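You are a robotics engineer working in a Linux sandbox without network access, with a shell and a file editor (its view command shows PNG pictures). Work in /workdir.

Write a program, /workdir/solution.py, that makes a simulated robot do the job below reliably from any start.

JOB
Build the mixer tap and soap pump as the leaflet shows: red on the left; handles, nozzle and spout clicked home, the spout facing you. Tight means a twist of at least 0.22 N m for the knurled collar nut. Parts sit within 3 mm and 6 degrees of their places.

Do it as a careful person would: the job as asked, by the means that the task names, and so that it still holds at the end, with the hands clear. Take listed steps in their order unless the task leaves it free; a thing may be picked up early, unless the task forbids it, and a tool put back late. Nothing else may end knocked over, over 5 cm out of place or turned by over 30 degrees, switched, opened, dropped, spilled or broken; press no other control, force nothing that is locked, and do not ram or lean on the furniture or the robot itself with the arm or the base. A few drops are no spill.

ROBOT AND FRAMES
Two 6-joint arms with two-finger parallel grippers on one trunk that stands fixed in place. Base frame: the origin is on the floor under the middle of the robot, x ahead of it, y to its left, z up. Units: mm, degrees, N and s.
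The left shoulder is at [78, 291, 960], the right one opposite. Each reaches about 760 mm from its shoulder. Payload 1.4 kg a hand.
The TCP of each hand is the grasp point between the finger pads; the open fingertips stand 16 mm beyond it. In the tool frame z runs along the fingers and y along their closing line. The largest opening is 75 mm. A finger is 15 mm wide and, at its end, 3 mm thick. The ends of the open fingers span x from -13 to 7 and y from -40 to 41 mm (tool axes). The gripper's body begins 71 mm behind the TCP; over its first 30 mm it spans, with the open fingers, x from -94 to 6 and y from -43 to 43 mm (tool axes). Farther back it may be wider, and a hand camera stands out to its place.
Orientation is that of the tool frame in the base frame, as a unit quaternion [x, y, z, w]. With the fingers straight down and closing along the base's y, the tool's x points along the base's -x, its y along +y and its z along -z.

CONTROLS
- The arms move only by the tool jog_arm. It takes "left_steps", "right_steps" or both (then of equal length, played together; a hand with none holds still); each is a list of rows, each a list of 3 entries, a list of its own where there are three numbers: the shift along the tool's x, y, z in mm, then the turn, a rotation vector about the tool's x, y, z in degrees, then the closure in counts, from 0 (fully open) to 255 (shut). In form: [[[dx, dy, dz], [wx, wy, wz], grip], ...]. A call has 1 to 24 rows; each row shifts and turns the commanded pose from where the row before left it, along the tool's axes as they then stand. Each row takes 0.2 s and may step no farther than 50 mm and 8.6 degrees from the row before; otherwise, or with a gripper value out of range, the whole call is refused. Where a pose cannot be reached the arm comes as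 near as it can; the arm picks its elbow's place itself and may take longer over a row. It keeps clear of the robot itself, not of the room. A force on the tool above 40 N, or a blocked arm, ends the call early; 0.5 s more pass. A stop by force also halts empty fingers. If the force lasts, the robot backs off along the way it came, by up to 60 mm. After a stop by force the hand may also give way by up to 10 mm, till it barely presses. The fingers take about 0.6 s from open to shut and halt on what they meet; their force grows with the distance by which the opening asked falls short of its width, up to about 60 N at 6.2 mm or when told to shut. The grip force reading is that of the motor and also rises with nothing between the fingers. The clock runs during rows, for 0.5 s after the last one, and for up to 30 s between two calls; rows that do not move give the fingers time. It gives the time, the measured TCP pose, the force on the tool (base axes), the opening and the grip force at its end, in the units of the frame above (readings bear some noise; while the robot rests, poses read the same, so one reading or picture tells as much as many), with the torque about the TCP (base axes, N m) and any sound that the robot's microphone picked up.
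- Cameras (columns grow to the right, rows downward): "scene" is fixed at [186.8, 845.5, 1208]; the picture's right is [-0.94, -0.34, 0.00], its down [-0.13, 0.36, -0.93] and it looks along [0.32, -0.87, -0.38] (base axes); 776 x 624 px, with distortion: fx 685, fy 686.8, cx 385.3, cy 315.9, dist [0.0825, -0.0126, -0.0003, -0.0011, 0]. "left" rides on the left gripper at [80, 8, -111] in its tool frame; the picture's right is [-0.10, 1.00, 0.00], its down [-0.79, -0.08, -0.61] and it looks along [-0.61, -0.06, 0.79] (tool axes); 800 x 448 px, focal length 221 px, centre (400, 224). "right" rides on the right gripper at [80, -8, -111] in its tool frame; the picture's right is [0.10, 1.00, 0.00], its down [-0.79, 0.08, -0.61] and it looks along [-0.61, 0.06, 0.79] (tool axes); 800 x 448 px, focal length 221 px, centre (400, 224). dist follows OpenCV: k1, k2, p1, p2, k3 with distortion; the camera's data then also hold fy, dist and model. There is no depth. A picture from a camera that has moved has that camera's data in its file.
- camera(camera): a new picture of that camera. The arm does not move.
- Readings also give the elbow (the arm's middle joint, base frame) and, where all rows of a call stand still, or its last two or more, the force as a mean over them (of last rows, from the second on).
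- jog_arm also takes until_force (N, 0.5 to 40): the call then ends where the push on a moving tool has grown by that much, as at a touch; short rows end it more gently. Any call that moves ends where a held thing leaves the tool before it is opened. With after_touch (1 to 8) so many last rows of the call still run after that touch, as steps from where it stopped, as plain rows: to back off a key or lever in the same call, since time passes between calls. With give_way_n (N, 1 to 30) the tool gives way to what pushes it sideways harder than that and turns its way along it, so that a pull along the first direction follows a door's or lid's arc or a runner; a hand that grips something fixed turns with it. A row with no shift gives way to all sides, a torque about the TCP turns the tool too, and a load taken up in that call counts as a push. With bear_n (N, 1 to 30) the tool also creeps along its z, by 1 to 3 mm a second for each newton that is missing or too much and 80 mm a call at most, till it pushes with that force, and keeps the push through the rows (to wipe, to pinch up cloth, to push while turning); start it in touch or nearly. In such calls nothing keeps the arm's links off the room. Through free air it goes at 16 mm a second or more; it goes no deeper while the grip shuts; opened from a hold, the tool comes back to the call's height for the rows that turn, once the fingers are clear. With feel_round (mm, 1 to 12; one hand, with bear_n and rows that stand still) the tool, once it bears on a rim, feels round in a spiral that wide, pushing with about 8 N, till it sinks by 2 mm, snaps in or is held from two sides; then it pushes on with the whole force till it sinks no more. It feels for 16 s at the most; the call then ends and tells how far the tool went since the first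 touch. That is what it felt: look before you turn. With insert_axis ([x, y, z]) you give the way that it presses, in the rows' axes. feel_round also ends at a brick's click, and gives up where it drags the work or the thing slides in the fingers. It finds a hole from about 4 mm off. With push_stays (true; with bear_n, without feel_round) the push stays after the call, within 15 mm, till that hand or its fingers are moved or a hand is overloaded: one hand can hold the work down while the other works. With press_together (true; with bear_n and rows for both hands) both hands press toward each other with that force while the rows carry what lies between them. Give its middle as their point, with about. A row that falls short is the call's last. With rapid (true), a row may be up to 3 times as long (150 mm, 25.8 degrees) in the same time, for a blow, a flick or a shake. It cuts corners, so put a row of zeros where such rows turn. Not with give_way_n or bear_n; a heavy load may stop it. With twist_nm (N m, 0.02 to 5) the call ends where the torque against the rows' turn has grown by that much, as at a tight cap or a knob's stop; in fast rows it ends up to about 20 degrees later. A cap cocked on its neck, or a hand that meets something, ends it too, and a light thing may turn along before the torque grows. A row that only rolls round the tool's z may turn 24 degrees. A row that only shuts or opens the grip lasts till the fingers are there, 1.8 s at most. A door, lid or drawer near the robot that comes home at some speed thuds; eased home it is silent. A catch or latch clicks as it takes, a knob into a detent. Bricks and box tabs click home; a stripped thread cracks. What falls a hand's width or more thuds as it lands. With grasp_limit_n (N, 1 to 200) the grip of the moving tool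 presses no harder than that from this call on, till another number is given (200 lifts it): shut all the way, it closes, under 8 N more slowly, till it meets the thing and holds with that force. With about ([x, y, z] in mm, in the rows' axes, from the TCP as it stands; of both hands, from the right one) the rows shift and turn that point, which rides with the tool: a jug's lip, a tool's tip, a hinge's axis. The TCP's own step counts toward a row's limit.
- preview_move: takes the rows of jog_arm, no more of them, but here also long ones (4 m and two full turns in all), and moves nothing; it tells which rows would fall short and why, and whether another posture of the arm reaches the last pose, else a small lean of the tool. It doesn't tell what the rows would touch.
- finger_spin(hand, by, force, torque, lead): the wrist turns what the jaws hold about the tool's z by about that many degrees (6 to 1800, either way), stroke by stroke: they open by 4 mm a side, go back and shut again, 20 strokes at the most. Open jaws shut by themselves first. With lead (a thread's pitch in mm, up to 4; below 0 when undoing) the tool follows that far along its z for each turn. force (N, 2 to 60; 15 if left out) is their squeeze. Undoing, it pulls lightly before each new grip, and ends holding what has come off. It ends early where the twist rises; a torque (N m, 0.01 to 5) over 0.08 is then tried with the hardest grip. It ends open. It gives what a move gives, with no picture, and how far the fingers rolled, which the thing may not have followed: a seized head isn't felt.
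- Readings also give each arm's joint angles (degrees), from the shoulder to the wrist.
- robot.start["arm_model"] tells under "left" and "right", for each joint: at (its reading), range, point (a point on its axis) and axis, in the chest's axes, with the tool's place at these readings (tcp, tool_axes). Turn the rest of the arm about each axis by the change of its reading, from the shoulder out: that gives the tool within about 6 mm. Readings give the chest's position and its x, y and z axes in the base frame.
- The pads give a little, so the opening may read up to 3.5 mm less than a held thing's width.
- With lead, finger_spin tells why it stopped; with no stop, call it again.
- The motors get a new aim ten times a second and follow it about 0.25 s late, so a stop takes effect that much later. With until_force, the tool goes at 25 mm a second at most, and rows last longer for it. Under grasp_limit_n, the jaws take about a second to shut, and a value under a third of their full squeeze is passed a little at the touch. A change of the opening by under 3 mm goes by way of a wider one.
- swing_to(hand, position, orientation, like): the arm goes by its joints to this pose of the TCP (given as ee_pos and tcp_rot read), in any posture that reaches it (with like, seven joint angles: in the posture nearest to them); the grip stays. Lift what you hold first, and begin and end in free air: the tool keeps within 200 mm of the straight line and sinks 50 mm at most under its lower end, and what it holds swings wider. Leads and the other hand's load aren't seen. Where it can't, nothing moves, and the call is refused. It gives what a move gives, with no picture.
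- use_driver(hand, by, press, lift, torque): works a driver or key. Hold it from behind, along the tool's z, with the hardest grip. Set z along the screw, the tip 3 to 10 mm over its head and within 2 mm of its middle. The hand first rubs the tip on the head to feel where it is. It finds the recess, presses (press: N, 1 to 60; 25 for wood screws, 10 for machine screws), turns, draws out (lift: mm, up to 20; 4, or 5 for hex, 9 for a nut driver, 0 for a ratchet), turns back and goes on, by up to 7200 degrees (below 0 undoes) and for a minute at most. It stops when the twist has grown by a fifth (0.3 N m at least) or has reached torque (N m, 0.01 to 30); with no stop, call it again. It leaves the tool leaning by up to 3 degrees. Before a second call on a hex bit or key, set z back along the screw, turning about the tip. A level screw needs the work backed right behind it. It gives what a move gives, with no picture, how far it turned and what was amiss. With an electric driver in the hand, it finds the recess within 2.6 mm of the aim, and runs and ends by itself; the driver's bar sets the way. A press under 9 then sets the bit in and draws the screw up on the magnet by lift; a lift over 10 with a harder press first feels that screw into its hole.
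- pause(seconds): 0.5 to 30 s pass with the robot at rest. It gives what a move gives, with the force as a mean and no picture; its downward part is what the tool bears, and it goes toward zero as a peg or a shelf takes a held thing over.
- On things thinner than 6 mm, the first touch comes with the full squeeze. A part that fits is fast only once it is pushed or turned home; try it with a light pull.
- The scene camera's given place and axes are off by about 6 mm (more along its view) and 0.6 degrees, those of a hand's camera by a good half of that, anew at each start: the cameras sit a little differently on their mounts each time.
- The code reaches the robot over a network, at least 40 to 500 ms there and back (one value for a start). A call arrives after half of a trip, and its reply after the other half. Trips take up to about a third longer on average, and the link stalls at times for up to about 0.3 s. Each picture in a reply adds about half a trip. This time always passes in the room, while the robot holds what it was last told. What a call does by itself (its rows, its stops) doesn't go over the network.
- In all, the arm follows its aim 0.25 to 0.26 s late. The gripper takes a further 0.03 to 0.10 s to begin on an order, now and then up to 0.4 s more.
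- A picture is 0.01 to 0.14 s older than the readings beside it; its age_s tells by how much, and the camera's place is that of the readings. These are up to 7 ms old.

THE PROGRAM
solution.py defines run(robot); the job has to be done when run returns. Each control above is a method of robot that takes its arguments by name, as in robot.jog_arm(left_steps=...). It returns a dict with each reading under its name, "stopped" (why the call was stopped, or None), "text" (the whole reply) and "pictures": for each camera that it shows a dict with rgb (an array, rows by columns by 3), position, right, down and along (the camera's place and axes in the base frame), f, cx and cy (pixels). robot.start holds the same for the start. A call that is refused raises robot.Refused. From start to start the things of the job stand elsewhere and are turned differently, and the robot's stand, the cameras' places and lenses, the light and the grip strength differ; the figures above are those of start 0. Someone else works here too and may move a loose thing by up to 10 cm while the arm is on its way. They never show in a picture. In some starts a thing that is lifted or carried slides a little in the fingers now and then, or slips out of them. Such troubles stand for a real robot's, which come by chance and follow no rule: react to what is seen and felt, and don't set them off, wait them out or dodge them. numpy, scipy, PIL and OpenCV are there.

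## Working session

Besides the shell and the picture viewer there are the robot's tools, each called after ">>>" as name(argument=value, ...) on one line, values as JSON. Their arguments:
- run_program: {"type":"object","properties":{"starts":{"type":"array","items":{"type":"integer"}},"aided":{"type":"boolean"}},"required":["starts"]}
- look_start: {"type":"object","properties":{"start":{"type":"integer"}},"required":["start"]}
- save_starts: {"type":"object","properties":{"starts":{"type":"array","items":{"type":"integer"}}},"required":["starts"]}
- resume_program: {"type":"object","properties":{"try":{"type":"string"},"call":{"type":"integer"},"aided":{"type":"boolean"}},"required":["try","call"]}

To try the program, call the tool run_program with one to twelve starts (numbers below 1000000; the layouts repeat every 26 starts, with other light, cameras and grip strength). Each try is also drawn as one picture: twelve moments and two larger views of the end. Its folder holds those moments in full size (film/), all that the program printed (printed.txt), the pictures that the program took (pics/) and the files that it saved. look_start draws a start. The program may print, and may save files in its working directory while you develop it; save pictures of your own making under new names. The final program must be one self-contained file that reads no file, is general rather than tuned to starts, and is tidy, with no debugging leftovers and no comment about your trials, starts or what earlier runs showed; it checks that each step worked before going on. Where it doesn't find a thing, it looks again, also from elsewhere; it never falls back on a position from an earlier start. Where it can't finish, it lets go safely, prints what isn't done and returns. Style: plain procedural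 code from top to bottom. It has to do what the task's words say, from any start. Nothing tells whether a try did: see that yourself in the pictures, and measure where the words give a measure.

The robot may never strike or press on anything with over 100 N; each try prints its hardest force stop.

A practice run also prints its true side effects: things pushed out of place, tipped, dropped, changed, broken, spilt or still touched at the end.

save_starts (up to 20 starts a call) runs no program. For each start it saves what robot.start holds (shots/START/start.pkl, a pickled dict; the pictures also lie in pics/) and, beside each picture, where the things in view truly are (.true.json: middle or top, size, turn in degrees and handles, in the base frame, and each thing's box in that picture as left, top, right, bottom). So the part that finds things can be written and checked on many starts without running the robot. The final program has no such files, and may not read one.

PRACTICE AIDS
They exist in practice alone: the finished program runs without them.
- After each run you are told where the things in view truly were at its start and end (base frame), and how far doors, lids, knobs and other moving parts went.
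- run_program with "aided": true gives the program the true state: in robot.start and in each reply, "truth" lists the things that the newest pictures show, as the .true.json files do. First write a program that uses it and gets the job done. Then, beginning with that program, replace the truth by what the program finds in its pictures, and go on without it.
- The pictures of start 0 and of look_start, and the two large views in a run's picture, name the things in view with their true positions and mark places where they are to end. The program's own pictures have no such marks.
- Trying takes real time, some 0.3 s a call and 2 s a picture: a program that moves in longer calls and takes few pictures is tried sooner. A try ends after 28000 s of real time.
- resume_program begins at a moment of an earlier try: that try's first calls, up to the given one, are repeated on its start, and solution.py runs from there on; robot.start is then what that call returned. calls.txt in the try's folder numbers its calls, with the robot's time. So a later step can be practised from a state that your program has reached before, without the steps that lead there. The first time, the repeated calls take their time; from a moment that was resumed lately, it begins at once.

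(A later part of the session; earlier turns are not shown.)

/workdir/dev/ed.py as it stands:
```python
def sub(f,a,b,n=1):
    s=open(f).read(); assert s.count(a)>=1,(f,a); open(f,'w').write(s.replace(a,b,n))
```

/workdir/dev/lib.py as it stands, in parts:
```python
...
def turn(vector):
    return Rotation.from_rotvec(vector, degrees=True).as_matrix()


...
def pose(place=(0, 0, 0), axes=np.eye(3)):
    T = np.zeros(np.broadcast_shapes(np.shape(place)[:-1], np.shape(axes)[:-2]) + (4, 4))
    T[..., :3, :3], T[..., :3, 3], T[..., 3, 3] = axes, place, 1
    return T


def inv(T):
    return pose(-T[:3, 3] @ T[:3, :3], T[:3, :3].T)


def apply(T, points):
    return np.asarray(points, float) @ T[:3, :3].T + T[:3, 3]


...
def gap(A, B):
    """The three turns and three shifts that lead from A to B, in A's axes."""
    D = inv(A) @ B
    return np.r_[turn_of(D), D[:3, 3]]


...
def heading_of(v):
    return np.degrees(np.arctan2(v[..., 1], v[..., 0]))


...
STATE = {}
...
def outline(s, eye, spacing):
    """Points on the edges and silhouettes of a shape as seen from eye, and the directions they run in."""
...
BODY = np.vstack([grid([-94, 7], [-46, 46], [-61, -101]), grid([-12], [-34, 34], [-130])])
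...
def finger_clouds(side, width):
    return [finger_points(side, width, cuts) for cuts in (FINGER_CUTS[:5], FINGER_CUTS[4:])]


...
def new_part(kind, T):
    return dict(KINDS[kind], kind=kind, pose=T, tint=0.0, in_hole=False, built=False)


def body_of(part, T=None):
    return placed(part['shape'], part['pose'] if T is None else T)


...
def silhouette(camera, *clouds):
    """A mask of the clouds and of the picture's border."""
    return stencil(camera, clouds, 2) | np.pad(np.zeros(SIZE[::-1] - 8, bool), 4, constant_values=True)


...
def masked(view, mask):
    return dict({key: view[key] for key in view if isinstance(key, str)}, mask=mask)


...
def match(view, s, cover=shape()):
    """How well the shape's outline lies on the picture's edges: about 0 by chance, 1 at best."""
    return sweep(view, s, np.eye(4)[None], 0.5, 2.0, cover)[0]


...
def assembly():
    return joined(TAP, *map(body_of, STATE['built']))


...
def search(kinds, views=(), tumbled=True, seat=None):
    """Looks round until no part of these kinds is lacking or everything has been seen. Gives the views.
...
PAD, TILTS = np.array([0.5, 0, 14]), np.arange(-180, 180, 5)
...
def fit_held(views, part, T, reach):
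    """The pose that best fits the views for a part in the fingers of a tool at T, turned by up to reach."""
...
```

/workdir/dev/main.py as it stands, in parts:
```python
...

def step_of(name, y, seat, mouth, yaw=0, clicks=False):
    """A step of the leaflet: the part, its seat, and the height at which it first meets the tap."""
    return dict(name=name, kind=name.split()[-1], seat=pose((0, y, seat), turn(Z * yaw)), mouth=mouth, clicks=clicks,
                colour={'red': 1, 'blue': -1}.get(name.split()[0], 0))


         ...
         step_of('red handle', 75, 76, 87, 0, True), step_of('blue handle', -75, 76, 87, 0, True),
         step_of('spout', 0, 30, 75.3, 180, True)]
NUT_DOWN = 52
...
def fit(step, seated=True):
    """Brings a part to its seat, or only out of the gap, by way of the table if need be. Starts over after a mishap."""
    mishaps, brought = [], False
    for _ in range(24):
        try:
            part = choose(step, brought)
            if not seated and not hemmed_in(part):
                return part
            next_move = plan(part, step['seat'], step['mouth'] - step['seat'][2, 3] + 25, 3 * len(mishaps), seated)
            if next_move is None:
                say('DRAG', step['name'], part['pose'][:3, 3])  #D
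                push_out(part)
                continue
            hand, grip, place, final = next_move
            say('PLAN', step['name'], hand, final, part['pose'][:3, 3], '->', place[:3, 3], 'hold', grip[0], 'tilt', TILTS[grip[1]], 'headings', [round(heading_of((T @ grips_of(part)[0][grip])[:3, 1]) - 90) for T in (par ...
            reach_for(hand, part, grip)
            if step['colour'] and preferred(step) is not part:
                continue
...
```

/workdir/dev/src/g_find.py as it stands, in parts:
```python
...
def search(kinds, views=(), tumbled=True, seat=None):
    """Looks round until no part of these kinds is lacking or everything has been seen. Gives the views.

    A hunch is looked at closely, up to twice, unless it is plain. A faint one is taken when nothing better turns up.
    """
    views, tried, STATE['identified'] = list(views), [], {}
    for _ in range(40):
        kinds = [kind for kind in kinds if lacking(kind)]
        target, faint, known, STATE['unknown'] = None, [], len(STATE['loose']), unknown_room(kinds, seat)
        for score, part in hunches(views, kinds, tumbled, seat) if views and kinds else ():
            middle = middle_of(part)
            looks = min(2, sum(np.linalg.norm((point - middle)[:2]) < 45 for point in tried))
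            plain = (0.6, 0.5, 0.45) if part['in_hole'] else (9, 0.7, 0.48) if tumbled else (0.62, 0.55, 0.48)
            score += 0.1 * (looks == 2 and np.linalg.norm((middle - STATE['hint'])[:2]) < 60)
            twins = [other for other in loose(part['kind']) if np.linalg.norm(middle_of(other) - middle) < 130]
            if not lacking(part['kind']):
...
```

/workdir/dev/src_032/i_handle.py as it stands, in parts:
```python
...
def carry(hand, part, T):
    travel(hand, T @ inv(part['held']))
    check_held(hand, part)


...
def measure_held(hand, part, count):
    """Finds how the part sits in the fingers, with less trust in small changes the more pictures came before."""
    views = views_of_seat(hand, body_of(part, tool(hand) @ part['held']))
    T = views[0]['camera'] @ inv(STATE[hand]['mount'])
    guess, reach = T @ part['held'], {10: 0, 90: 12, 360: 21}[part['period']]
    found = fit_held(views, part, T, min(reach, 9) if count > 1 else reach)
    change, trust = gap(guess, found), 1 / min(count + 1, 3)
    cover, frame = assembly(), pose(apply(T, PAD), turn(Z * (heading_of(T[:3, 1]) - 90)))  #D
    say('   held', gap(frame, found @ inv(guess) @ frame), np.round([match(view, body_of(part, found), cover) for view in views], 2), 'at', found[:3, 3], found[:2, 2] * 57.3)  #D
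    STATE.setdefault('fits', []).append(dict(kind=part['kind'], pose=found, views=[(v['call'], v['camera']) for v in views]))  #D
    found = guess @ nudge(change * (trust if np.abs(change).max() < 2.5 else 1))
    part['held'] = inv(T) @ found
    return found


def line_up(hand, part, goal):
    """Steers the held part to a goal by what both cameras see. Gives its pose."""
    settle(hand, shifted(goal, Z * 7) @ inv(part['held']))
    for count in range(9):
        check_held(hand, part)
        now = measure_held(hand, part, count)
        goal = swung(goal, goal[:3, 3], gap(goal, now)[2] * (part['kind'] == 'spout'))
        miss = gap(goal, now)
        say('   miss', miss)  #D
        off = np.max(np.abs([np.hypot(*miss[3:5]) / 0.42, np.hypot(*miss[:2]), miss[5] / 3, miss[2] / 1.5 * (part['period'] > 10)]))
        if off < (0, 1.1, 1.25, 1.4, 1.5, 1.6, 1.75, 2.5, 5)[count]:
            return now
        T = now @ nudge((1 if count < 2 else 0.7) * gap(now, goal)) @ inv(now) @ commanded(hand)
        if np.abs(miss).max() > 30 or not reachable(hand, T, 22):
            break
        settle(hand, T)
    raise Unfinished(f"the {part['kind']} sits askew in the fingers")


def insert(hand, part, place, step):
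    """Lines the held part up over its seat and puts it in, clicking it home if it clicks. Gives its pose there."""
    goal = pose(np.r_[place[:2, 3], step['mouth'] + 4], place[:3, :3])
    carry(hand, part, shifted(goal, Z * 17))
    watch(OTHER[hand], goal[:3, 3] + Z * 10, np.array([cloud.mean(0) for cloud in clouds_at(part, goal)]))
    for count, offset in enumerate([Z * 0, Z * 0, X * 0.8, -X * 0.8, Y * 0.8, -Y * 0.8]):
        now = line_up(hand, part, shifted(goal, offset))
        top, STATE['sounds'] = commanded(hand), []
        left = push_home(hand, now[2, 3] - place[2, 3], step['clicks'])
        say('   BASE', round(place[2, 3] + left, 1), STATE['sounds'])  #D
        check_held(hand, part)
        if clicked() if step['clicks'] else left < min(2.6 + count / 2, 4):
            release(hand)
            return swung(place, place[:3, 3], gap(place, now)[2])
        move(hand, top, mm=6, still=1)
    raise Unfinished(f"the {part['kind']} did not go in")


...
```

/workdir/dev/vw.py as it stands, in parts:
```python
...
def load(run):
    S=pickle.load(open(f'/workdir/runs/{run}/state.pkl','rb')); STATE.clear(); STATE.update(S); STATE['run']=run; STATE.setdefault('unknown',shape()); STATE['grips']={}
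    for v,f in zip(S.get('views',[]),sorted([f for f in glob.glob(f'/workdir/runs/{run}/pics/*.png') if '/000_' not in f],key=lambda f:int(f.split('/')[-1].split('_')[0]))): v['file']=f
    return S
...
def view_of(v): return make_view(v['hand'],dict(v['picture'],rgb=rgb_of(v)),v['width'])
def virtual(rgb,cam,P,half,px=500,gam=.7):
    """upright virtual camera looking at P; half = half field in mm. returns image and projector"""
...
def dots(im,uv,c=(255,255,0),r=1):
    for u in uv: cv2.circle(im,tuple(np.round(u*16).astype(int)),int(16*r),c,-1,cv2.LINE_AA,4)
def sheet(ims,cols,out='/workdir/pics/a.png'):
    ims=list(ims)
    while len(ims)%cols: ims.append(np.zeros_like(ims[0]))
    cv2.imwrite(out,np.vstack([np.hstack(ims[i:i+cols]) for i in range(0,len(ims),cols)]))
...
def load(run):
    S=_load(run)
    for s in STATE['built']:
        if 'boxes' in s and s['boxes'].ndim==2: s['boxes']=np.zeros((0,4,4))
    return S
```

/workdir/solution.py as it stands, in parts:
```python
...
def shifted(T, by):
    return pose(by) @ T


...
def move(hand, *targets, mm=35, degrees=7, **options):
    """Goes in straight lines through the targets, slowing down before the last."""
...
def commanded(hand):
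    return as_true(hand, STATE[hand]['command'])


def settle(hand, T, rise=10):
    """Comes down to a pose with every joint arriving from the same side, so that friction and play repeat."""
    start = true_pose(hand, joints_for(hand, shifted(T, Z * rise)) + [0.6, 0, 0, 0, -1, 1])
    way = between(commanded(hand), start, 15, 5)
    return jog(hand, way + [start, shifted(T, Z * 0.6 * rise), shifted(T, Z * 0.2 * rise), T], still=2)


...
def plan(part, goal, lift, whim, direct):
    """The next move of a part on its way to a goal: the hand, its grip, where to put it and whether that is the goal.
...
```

View /tmp/s71.png

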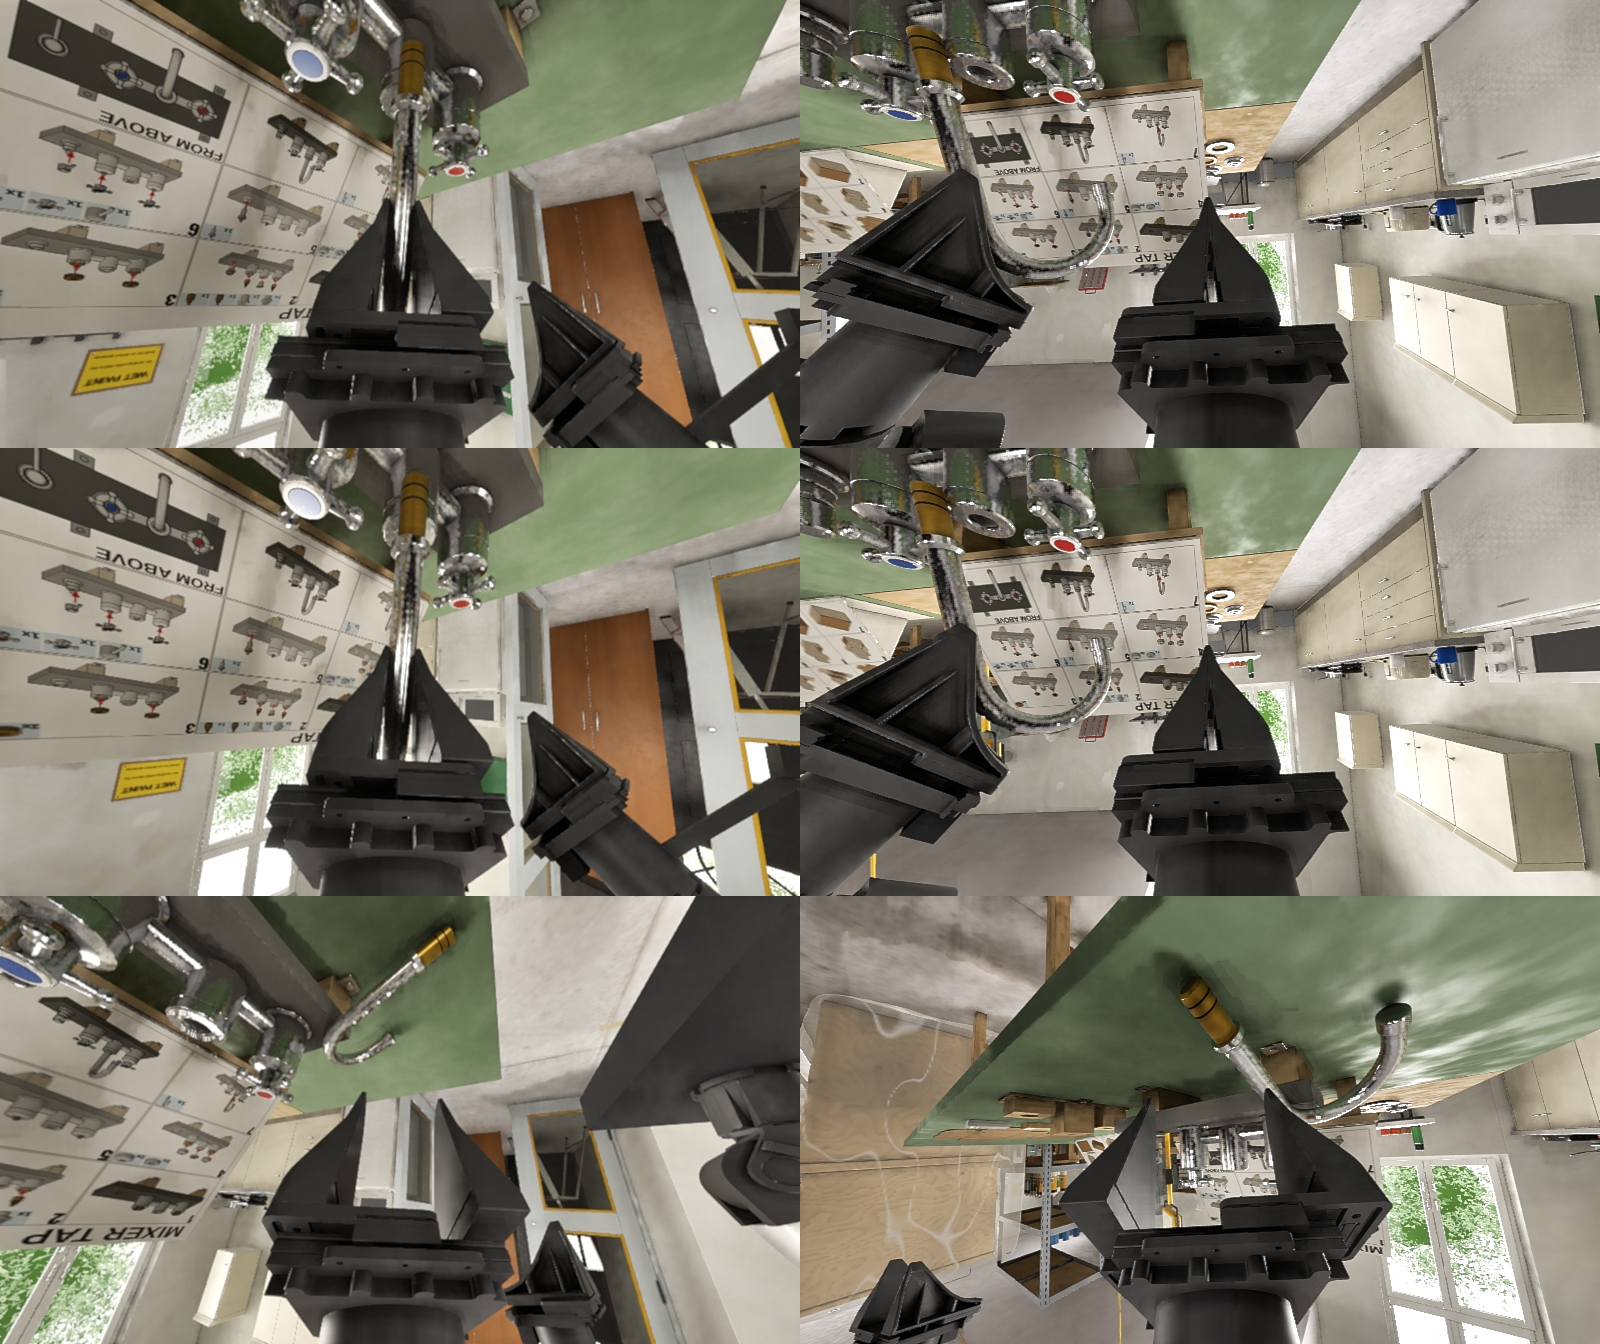

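```bash
cd /workdir/runs; python3 - <<'E'
import glob,re,numpy as np
rows=[]
for f in sorted(glob.glob('032_*/log.txt')+glob.glob('031_*/log.txt')+glob.glob('028_*/log.txt')):
    step=None;first=False
    for l in open(f):
        if l.startswith('STEP'): step=l[5:].strip()
        if l.startswith('   watch'): first=True
        if l.startswith('   held'): held=np.array(re.search(r'\[(.*?)\]',l).group(1).split(),float)
        if l.startswith('   miss') and first:
            first=False; m=np.array(re.search(r'\[(.*?)\]',l).group(1).split(),float)
            rows.append((f[:11],step,m,held))
print(len(rows))
for r in rows:
    m=r[2]
    if np.hypot(*m[3:5])>11 or m[5]<0 or np.abs(r[3]).max()>6.5 or r[1]=='spout': print(r[0],r[1],m,r[3])
E
cat /workdir/dev/vw.py; grep -n "def make_view" -A14 /workdir/dev/src/c_vision.py
```

```text
289
028_start54 spout bush [ 0.17  2.24  0.41  2.    0.52 -0.97] [-0.34  1.69 -0.    4.41 -0.96 -3.07]
028_start54 trim ring [ 0.95  3.88  0.33 -0.31  1.84 -1.51] [ 0.15  3.38  0.    5.08 -1.18 -2.72]
028_start54 spout [ 2.25 -0.41  2.28 -3.31  6.01  2.33] [ 0.75  1.35  3.18  3.08 -1.15 -3.31]
028_start56 spout [ -6.15   3.95  -9.63 -20.15 -13.09   2.39] [-0.58 -7.67 -8.94  6.82 -1.33  2.  ]
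028_start58 red handle [ 0.38 -0.59 -0.06 -7.54  2.52  9.15] [ 0.44 -0.44  0.03 -8.   -0.04  4.32]
028_start58 spout [ 0.26  1.21 -4.83 -4.96  3.8   6.61] [ 0.33 -0.48 -3.41 -1.72 -0.74 -2.1 ]
028_start61 spout [  0.84   0.4  -19.83  -2.57   8.62  -3.04] [  0.19  -0.53 -17.93  -5.48  -1.77  -7.42]
028_start63 spout [  1.62   1.88 -15.72  -5.89   7.34   7.54] [ -0.21  -0.21 -14.42  -0.35  -1.36  -2.12]
028_start65 spout [  1.5    1.24 -10.75  -4.11  12.78  12.76] [ 0.17  0.91 -9.9  -5.81 -1.17 -0.39]
028_start67 spout [ 1.16  1.25 -0.97 -5.51  3.76  6.69] [-0.45 -0.31  0.11 -2.19 -0.08  1.  ]
028_start68 red handle [ 0.72 -0.68  2.16 -9.64  2.32 12.48] [ 0.86 -0.82  2.55 -6.66 -0.19  3.2 ]
028_start68 spout [  1.29  -0.46 -12.14   1.8    5.6    1.52] [ -0.12   0.48 -11.4   -0.98  -1.23   1.32]
028_start70 right collar nut [ 0.95  0.52  0.3  -9.   -7.64  8.6 ] [ 0.96 -0.7  -0.   -9.6   0.1  -0.41]
028_start70 spout [  2.45   1.02 -16.26  -3.84  10.23   7.69] [ -0.13   1.42 -15.73  -2.73  -2.17  -0.17]
031_start61 trim ring [-0.46  0.81  0.34 -0.83  0.09 -0.29] [ 1.08 -0.11  0.    6.42  0.19 -1.02]
031_start61 spout [ -0.26   1.8    0.   -12.4   -3.09  -1.25] [ 0.75  0.28  2.   -4.52  0.27 -0.51]
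031_start62 spout [ -0.77   1.96   0.   -10.93   2.3    0.25] [-0.03  0.05 -0.13 -0.51  0.02 -0.57]
031_start63 spout [-1.4   2.89  0.   -9.02 -0.35  3.84] [ 0.07  1.83  2.68  0.12  0.42 -1.79]
031_start67 spout [ -0.75   1.95   0.   -14.26   3.8    0.61] [-0.04  0.81  0.75 -1.04  0.21  1.04]
032_start71 spout [ -0.29  10.47   0.   -28.92   1.41 -10.54] [ 0.09  7.42  0.42  1.82  0.33 -8.23]
032_start72 red handle [-0.28  0.83 -0.3  -6.63  3.55  9.17] [-0.03  0.85 -0.59 -7.42 -0.37  5.71]
032_start72 spout [ -0.68   1.39   0.   -10.29   2.35   3.12] [-0.38  0.2   1.79 -0.09  0.26 -1.65]
032_start73 spout [-0.95  0.73  0.   -5.11 -2.54  1.77] [ 0.22 -0.23  0.33 -0.42  0.11 -0.17]
032_start75 blue cartridge [ 1.01  0.87 -0.01 -3.25  0.82 -0.08] [0.62 0.22 0.   0.62 0.06 1.05]
032_start75 spout [ -0.28   2.01   0.   -12.56   1.3    1.35] [-0.11  0.61  1.16 -1.71  0.24 -0.45]
032_start76 spout [  0.14   1.31   0.   -10.87   1.92   3.14] [ 0.13 -0.32  0.5  -1.23 -0.06 -0.65]
032_start77 spout [ -1.16   1.88   0.   -10.95  -0.31   0.65] [ 0.01  0.46  4.09 -0.97  0.36 -1.1 ]
032_start83 spout [-0.83  0.71  0.   -7.8  -1.99  1.2 ] [-0.17 -0.08  1.53 -0.86  0.18 -0.87]
032_start86 spout [-0.61  1.46  0.   -6.22 -1.33  0.87] [ 0.06  0.58  0.16  3.13  0.15 -2.17]
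032_start90 spout [-0.66  0.33  0.   -5.89 -1.09  3.49] [ 0.2  -0.34  2.53  0.5   0.19 -0.8 ]
from lib import *
import glob
def load(run):
    S=pickle.load(open(f'/workdir/runs/{run}/state.pkl','rb')); STATE.clear(); STATE.update(S); STATE['run']=run; STATE.setdefault('unknown',shape()); STATE['grips']={}
    for v,f in zip(S.get('views',[]),sorted([f for f in glob.glob(f'/workdir/runs/{run}/pics/*.png') if '/000_' not in f],key=lambda f:int(f.split('/')[-1].split('_')[0]))): v['file']=f
    return S
def rgb_of(v): return cv2.imdecode(v['png'],1) if 'png' in v else cv2.imread(v['file'])[...,::-1].copy()
def view_of(v): return make_view(v['hand'],dict(v['picture'],rgb=rgb_of(v)),v['width'])
def virtual(rgb,cam,P,half,px=500,gam=.7):
    """upright virtual camera looking at P; half = half field in mm. returns image and projector"""
    e=cam[:3,3]; z=unit(P-e); x=unit(np.cross(z,Z)); y=np.cross(z,x); f=px/2/half*np.linalg.norm(P-e)
    g=(grid(np.arange(px),np.arange(px))-(px-1)/2)/f
    uv=project(cam,e+100*(z+g[:,1:]*x+g[:,:1]*y)).reshape(px,px,2).astype(np.float32)
    im=cv2.remap((255*(rgb/255.)**gam).astype(np.uint8),uv[...,0],uv[...,1],cv2.INTER_CUBIC)[...,::-1].copy()
    def pr(Q):
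        q=(np.asarray(Q,float)-e)@np.c_[x,y,z]; return q[...,:2]/q[...,2:]*f+(px-1)/2
    return im,pr
def dots(im,uv,c=(255,255,0),r=1):
    for u in uv: cv2.circle(im,tuple(np.round(u*16).astype(int)),int(16*r),c,-1,cv2.LINE_AA,4)
def sheet(ims,cols,out='/workdir/pics/a.png'):
    ims=list(ims)
    while len(ims)%cols: ims.append(np.zeros_like(ims[0]))
    cv2.imwrite(out,np.vstack([np.hstack(ims[i:i+cols]) for i in range(0,len(ims),cols)]))
def label(im,s,y=15): cv2.putText(im,str(s),(4,y),0,.5,(0,255,255),1,cv2.LINE_AA); return im
O=np.array([540,15,796.])
_load=load
def load(run):
    S=_load(run)
    for s in STATE['built']:
        if 'boxes' in s and s['boxes'].ndim==2: s['boxes']=np.zeros((0,4,4))
    return S
40:def make_view(hand, picture, width):
41-    """A hand camera's picture with the camera's pose and a mask of the hand."""
42-    arm = STATE[hand]
43-    joints = inverse(inv(arm['stand']) @ camera_pose(picture) @ inv(arm['given_mount']))
44-    return dict(hand=hand, joints=joints, camera=true_pose(hand, joints) @ arm['mount'], other_arm=[],
45-                rgb=cv2.GaussianBlur(np.ascontiguousarray(picture['rgb'], np.uint8), (0, 0), 0.6),
46-                mask=silhouette(arm['mount'], BODY, *finger_clouds(1, width), *finger_clouds(-1, width)))
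47-
48-
49-def masked(view, mask):
50-    return dict({key: view[key] for key in view if isinstance(key, str)}, mask=mask)
51-
52-
53-def edge_maps(view, blur):
54-    """For each pixel, the cosine and sine of twice its edge's normal, times the edge's clearness (up to 127)."""
```

```bash
cd /workdir/dev; export OMP_NUM_THREADS=1; cat > s3.py <<'E'
from vw import *
S=load('032_start71'); STATE.pop('robot',None)
V={v['call']:v for v in S['views']}; L={l['call']:l for l in S['log']}
fits=[f for f in S['fits'] if f['kind']=='spout']
ims=[]
for f,call in zip(fits,(916,919)):
    STATE['reply']=L[call]
    views=[dict(view_of(V[c]),camera=cam) for c,cam in f['views']]
    T=views[0]['camera']@inv(STATE['right']['mount'])
    near=np.sign(apply(inv(T),views[1]['camera'][:3,3])[1])
    views=[masked(views[0],silhouette(STATE['right']['mount'],BODY)),masked(views[1],views[1]['mask']|silhouette(views[1]['camera'],*[apply(T,c) for c in [BODY]+finger_clouds(near,17.3)]))]
    part=new_part('spout',None); part['hold']=part['holds'][0]; part['held']=inv(T)@f['pose']
    frame=pose(apply(T,PAD),turn(Z*(heading_of(T[:3,1])-90)))
    for i in range(5):
        guess=T@part['held']; t0=time.time(); found=fit_held(views,part,T,21); part['held']=inv(T)@found
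        print(call,gap(frame,found@inv(guess)@frame).round(1),np.round([match(v,body_of(part,found),assembly()) for v in views],2),found[:3,3].round(1),(found[:2,2]*57.3).round(1),'pad in part',apply(inv(found),frame[:3,3]).round(1),round(time.time()-t0,1))
    for v in views:
        im,pr=virtual(v['rgb'],v['camera'],apply(found,Z*70),110)
        dots(im,pr(outline(body_of(part,found),v['camera'][:3,3],3)[0])); ims.append(im)
sheet(ims,4,'/tmp/s71.png')
E
python3 s3.py
```

```text
916 [ 1.1 -0.2  6.2 -1.7 -0.1 -8.3] [0.43 0.35] [-23.8 -18.6  60.4] [7.5 6.8] pad in part [ -0.2  -0.3 109.4] 2.9
916 [-0.4 -0.2 -2.9 -1.3 -0.1 -5.8] [0.53 0.48] [-24.5 -19.2  54.5] [7.4 6.6] pad in part [  0.1  -0.2 115.4] 2.6
916 [ 0.  0.  0.  0. -0. -0.] [0.53 0.48] [-24.5 -19.1  54.5] [7.4 6.6] pad in part [  0.   -0.2 115.4] 2.5
916 [-0.1  0.  -0.2  0.   0.  -0. ] [0.53 0.48] [-24.5 -19.2  54.5] [7.4 6.6] pad in part [  0.   -0.2 115.4] 2.3
916 [ 0.  -0.   0.1 -0.   0.   0. ] [0.53 0.48] [-24.5 -19.1  54.5] [7.4 6.6] pad in part [  0.1  -0.2 115.4] 2.4
919 [ 0.4 -3.4 -0.1 -3.9 -0.4 -6.2] [0.61 0.49] [-23.2 -18.1  58.8] [6.7 4.6] pad in part [  0.9   0.2 115. ] 2.5
919 [ 0.   0.   0.  -0.  -0.  -0.1] [0.61 0.49] [-23.2 -18.2  58.6] [6.7 4.6] pad in part [  0.9   0.2 115.1] 2.5
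919 [ 0. -0.  0. -0. -0. -0.] [0.61 0.49] [-23.2 -18.2  58.6] [6.7 4.6] pad in part [  0.9   0.2 115.1] 2.5
919 [-0.  0. -0.  0.  0.  0.] [0.61 0.49] [-23.2 -18.2  58.7] [6.8 4.6] pad in part [  0.9   0.2 115.1] 2.7
919 [ 0. -0.  0. -0. -0. -0.] [0.61 0.49] [-23.2 -18.2  58.6] [6.7 4.6] pad in part [  0.9   0.2 115.1] 3.0
```

View /tmp/s71.png

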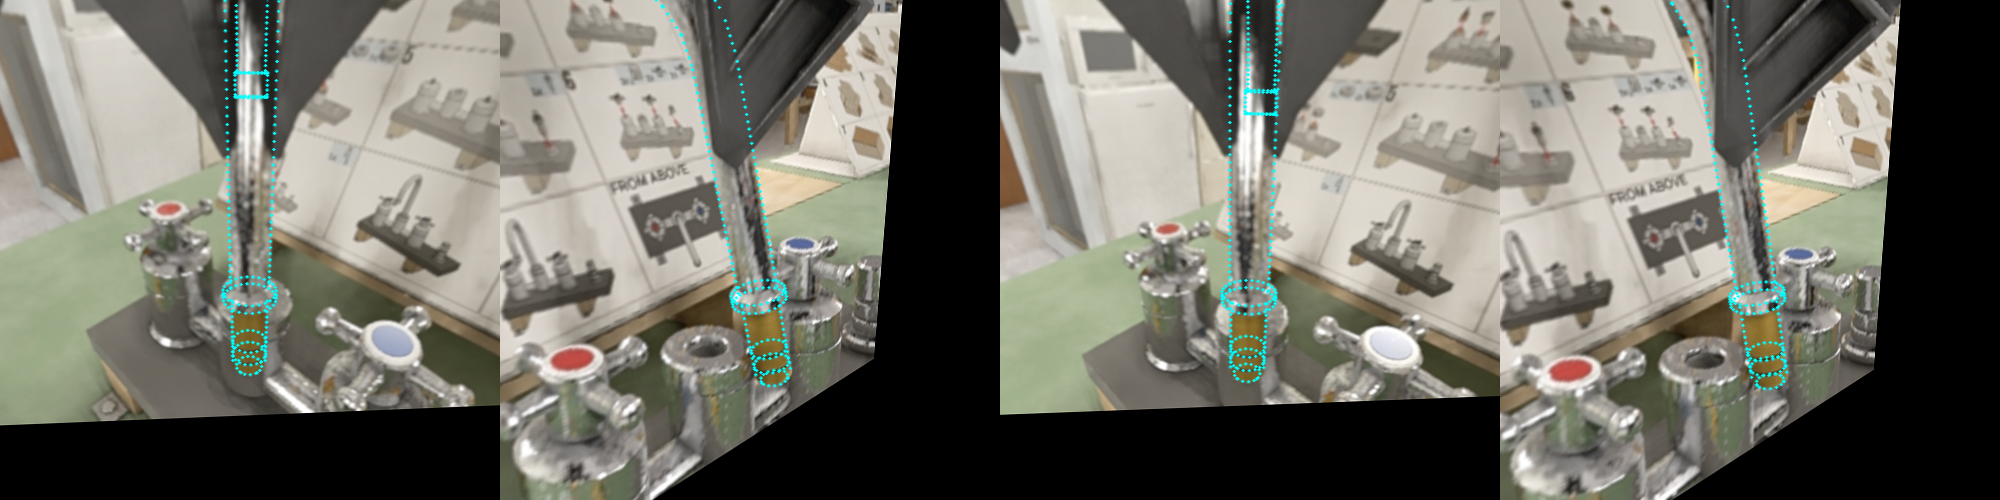

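```bash
cd /workdir/dev; export OMP_NUM_THREADS=1; 
grep -h "^   miss" ../runs/032_*/log.txt ../runs/031_*/log.txt ../runs/028_*/log.txt | tr -d '[]' | awk '$7<-4.5'
cat > e2_.py <<'E'
from ed import sub
f='src/i_handle.py'
sub(f,"""    found = fit_held(views, part, T, min(reach, 9) if count > 1 else reach)
    change,""","""    found = guess
    for _ in range(4):
        last, found = found, fit_held(views, dict(part, held=inv(T) @ found), T, min(reach, 9) if count > 1 else reach)
        if found[2, 3] > last[2, 3] - 5:
            break
    change,""")
sub(f,'''def line_up(hand, part, goal):
    """Steers the held part to a goal by what both cameras see. Gives its pose."""
    settle(hand, shifted(goal, Z * 7) @ inv(part['held']))
''','''def line_up(hand, part, goal, over):
    """Steers the held part from a height over a goal down to it, by what both cameras see. Gives its pose."""
    settle(hand, shifted(goal, Z * over) @ inv(part['held']))
''')
sub(f,"""            return now
        T = now @""","""            return now
        if miss[5] < -6:
            move(hand, shifted(commanded(hand), Z * (10 - miss[5])), mm=10, still=2)
            continue
        T = now @""")
sub(f,"if np.abs(miss).max() > 30 or not","if np.abs(miss).max() > over + 23 or not")
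sub(f,"carry(hand, part, shifted(goal, Z * 17))","carry(hand, part, shifted(goal, Z * (step['over'] + 10)))")
sub(f,"now = line_up(hand, part, shifted(goal, offset))","now = line_up(hand, part, shifted(goal, offset), step['over'])")
f='main.py'
sub(f,'''def step_of(name, y, seat, mouth, yaw=0, clicks=False):
    """A step of the leaflet: the part, its seat, and the height at which it first meets the tap."""
    return dict(name=name, kind=name.split()[-1], seat=pose((0, y, seat), turn(Z * yaw)), mouth=mouth, clicks=clicks,
                colour=''','''def step_of(name, y, seat, mouth, yaw=0, clicks=False, over=7):
    """A step of the leaflet: the part, its seat, the height at which it meets the tap, and how far over that it is viewed."""
    return dict(name=name, kind=name.split()[-1], seat=pose((0, y, seat), turn(Z * yaw)), mouth=mouth, clicks=clicks,
                over=over, colour=''')
sub(f,"step_of('spout', 0, 30, 75.3, 180, True)]","step_of('spout', 0, 30, 75.3, 180, True, over=25)]")
sub(f,"""            next_move = plan(part, step['seat'], step['mouth'] - step['seat'][2, 3] + 25, 3 * len(mishaps), seated)
""","""            lift = step['mouth'] - step['seat'][2, 3] + step['over'] + 18
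            next_move = plan(part, step['seat'], lift, 3 * len(mishaps), seated)
""")
sub('src/g_find.py',"""    for _ in range(40):
        kinds =""","""    for _ in range(14 if kinds == ['spout'] else 40):
        kinds =""")
E
cp solution.py solution_032.py; (PLAN=1 SKIP=13 timeout 100 python3 mock.py plain 2 11 2>&1 | cut -c1-200); python3 e2_.py; sh mk.sh; echo NEW; PLAN=1 SKIP=13 timeout 200 python3 mock.py plain 2 11 5 7 2>&1 | cut -c1-200
```

```text
   miss  -0.29  10.47   0.   -28.92   1.41 -10.54
   miss   0.47  11.51  -0.   -31.76   0.81 -13.39
   miss -0.03 -0.15 -1.56  1.95  2.71 -5.12
   miss  0.45  0.36 -0.57  3.01  0.16 -5.  
===== 2 The mixer tap and the soap pump are built. robot time 332 calls 82 cpu 9 longest 1.9
   PLAN spout right True [ -26. -290.  -59.] -> [ 0.  0. 30.] hold 0 tilt 40 headings [-40, 40] lean 0
   STRAIGHTEN 2 1 140.00000000000006 thought 140.00000000000006
   PLAN swivel right 93 hold 0 tilt 60 headings [-30, 63]
   STRAIGHTEN 2 1 47.25958360799727 thought 47.25958360799727
   PLAN swivel right 47 hold 0 tilt 65 headings [43, 90]
   STRAIGHTEN 2 1 8.156030650838682e-15 thought 8.156030650838682e-15
===== 11 The mixer tap and the soap pump are built. robot time 340 calls 83 cpu 10 longest 1.9
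   PLAN spout right True [ -26. -290.  -59.] -> [ 0.  0. 30.] hold 0 tilt 40 headings [-40, 30] lean 0
   STRAIGHTEN 2 1 149.99999999999997 thought 149.99999999999997
   PLAN swivel right 93 hold 0 tilt 55 headings [0, -267]
   STRAIGHTEN 2 1 57.25958360799715 thought 57.25958360799715
   PLAN swivel right 57 hold 0 tilt 65 headings [33, 90]
   STRAIGHTEN 2 1 5.3201383976012494e-14 thought 5.3201383976012494e-14
NEW
===== 2 The mixer tap and the soap pump are built. robot time 339 calls 84 cpu 10 longest 1.7
   PLAN spout right True [ -26. -290.  -59.] -> [ 0.  0. 30.] hold 0 tilt 40 headings [-40, 40] lean 0
   STRAIGHTEN 2 1 140.00000000000009 thought 140.00000000000009
   PLAN swivel right 93 hold 0 tilt 60 headings [-30, 63]
   STRAIGHTEN 2 1 47.259583607997264 thought 47.259583607997264
   PLAN swivel right 47 hold 0 tilt 65 headings [43, 90]
   STRAIGHTEN 2 1 3.5951985268777245e-14 thought 3.5951985268777245e-14
===== 11 The mixer tap and the soap pump are built. robot time 340 calls 83 cpu 11 longest 1.7
   PLAN spout right True [ -26. -290.  -59.] -> [ 0.  0. 30.] hold 0 tilt 40 headings [-40, 30] lean 0
   STRAIGHTEN 2 1 149.99999999999997 thought 149.99999999999997
   PLAN swivel right 93 hold 0 tilt 55 headings [0, -267]
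   STRAIGHTEN 2 1 57.259583607997186 thought 57.259583607997186
   PLAN swivel right 57 hold 0 tilt 65 headings [33, 90]
   STRAIGHTEN 2 1 7.579940321550978e-14 thought 7.579940321550978e-14
===== 5 The mixer tap and the soap pump are built. robot time 338 calls 84 cpu 9 longest 1.5
   PLAN spout right True [ -26. -290.  -59.] -> [ 0.  0. 30.] hold 0 tilt 40 headings [-40, 40] lean 0
   STRAIGHTEN 2 1 140.00000000000003 thought 140.00000000000003
   PLAN swivel right 93 hold 0 tilt 60 headings [-30, 63]
   STRAIGHTEN 2 1 47.25958360799717 thought 47.25958360799717
   PLAN swivel right 47 hold 0 tilt 65 headings [43, 90]
   STRAIGHTEN 2 1 3.3970754848568067e-14 thought 3.3970754848568067e-14
===== 7 The mixer tap and the soap pump are built. robot time 340 calls 84 cpu 10 longest 2.2
   PLAN spout right True [ -26. -290.  -59.] -> [ 0.  0. 30.] hold 0 tilt 40 headings [-40, 40] lean 0
   STRAIGHTEN 2 1 140.00000000000006 thought 140.00000000000006
   PLAN swivel right 93 hold 0 tilt 60 headings [-30, 63]
   STRAIGHTEN 2 1 47.259583607997264 thought 47.259583607997264
   PLAN swivel right 47 hold 0 tilt 65 headings [43, 90]
   STRAIGHTEN 2 1 6.215766254598405e-14 thought 6.215766254598405e-14
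```

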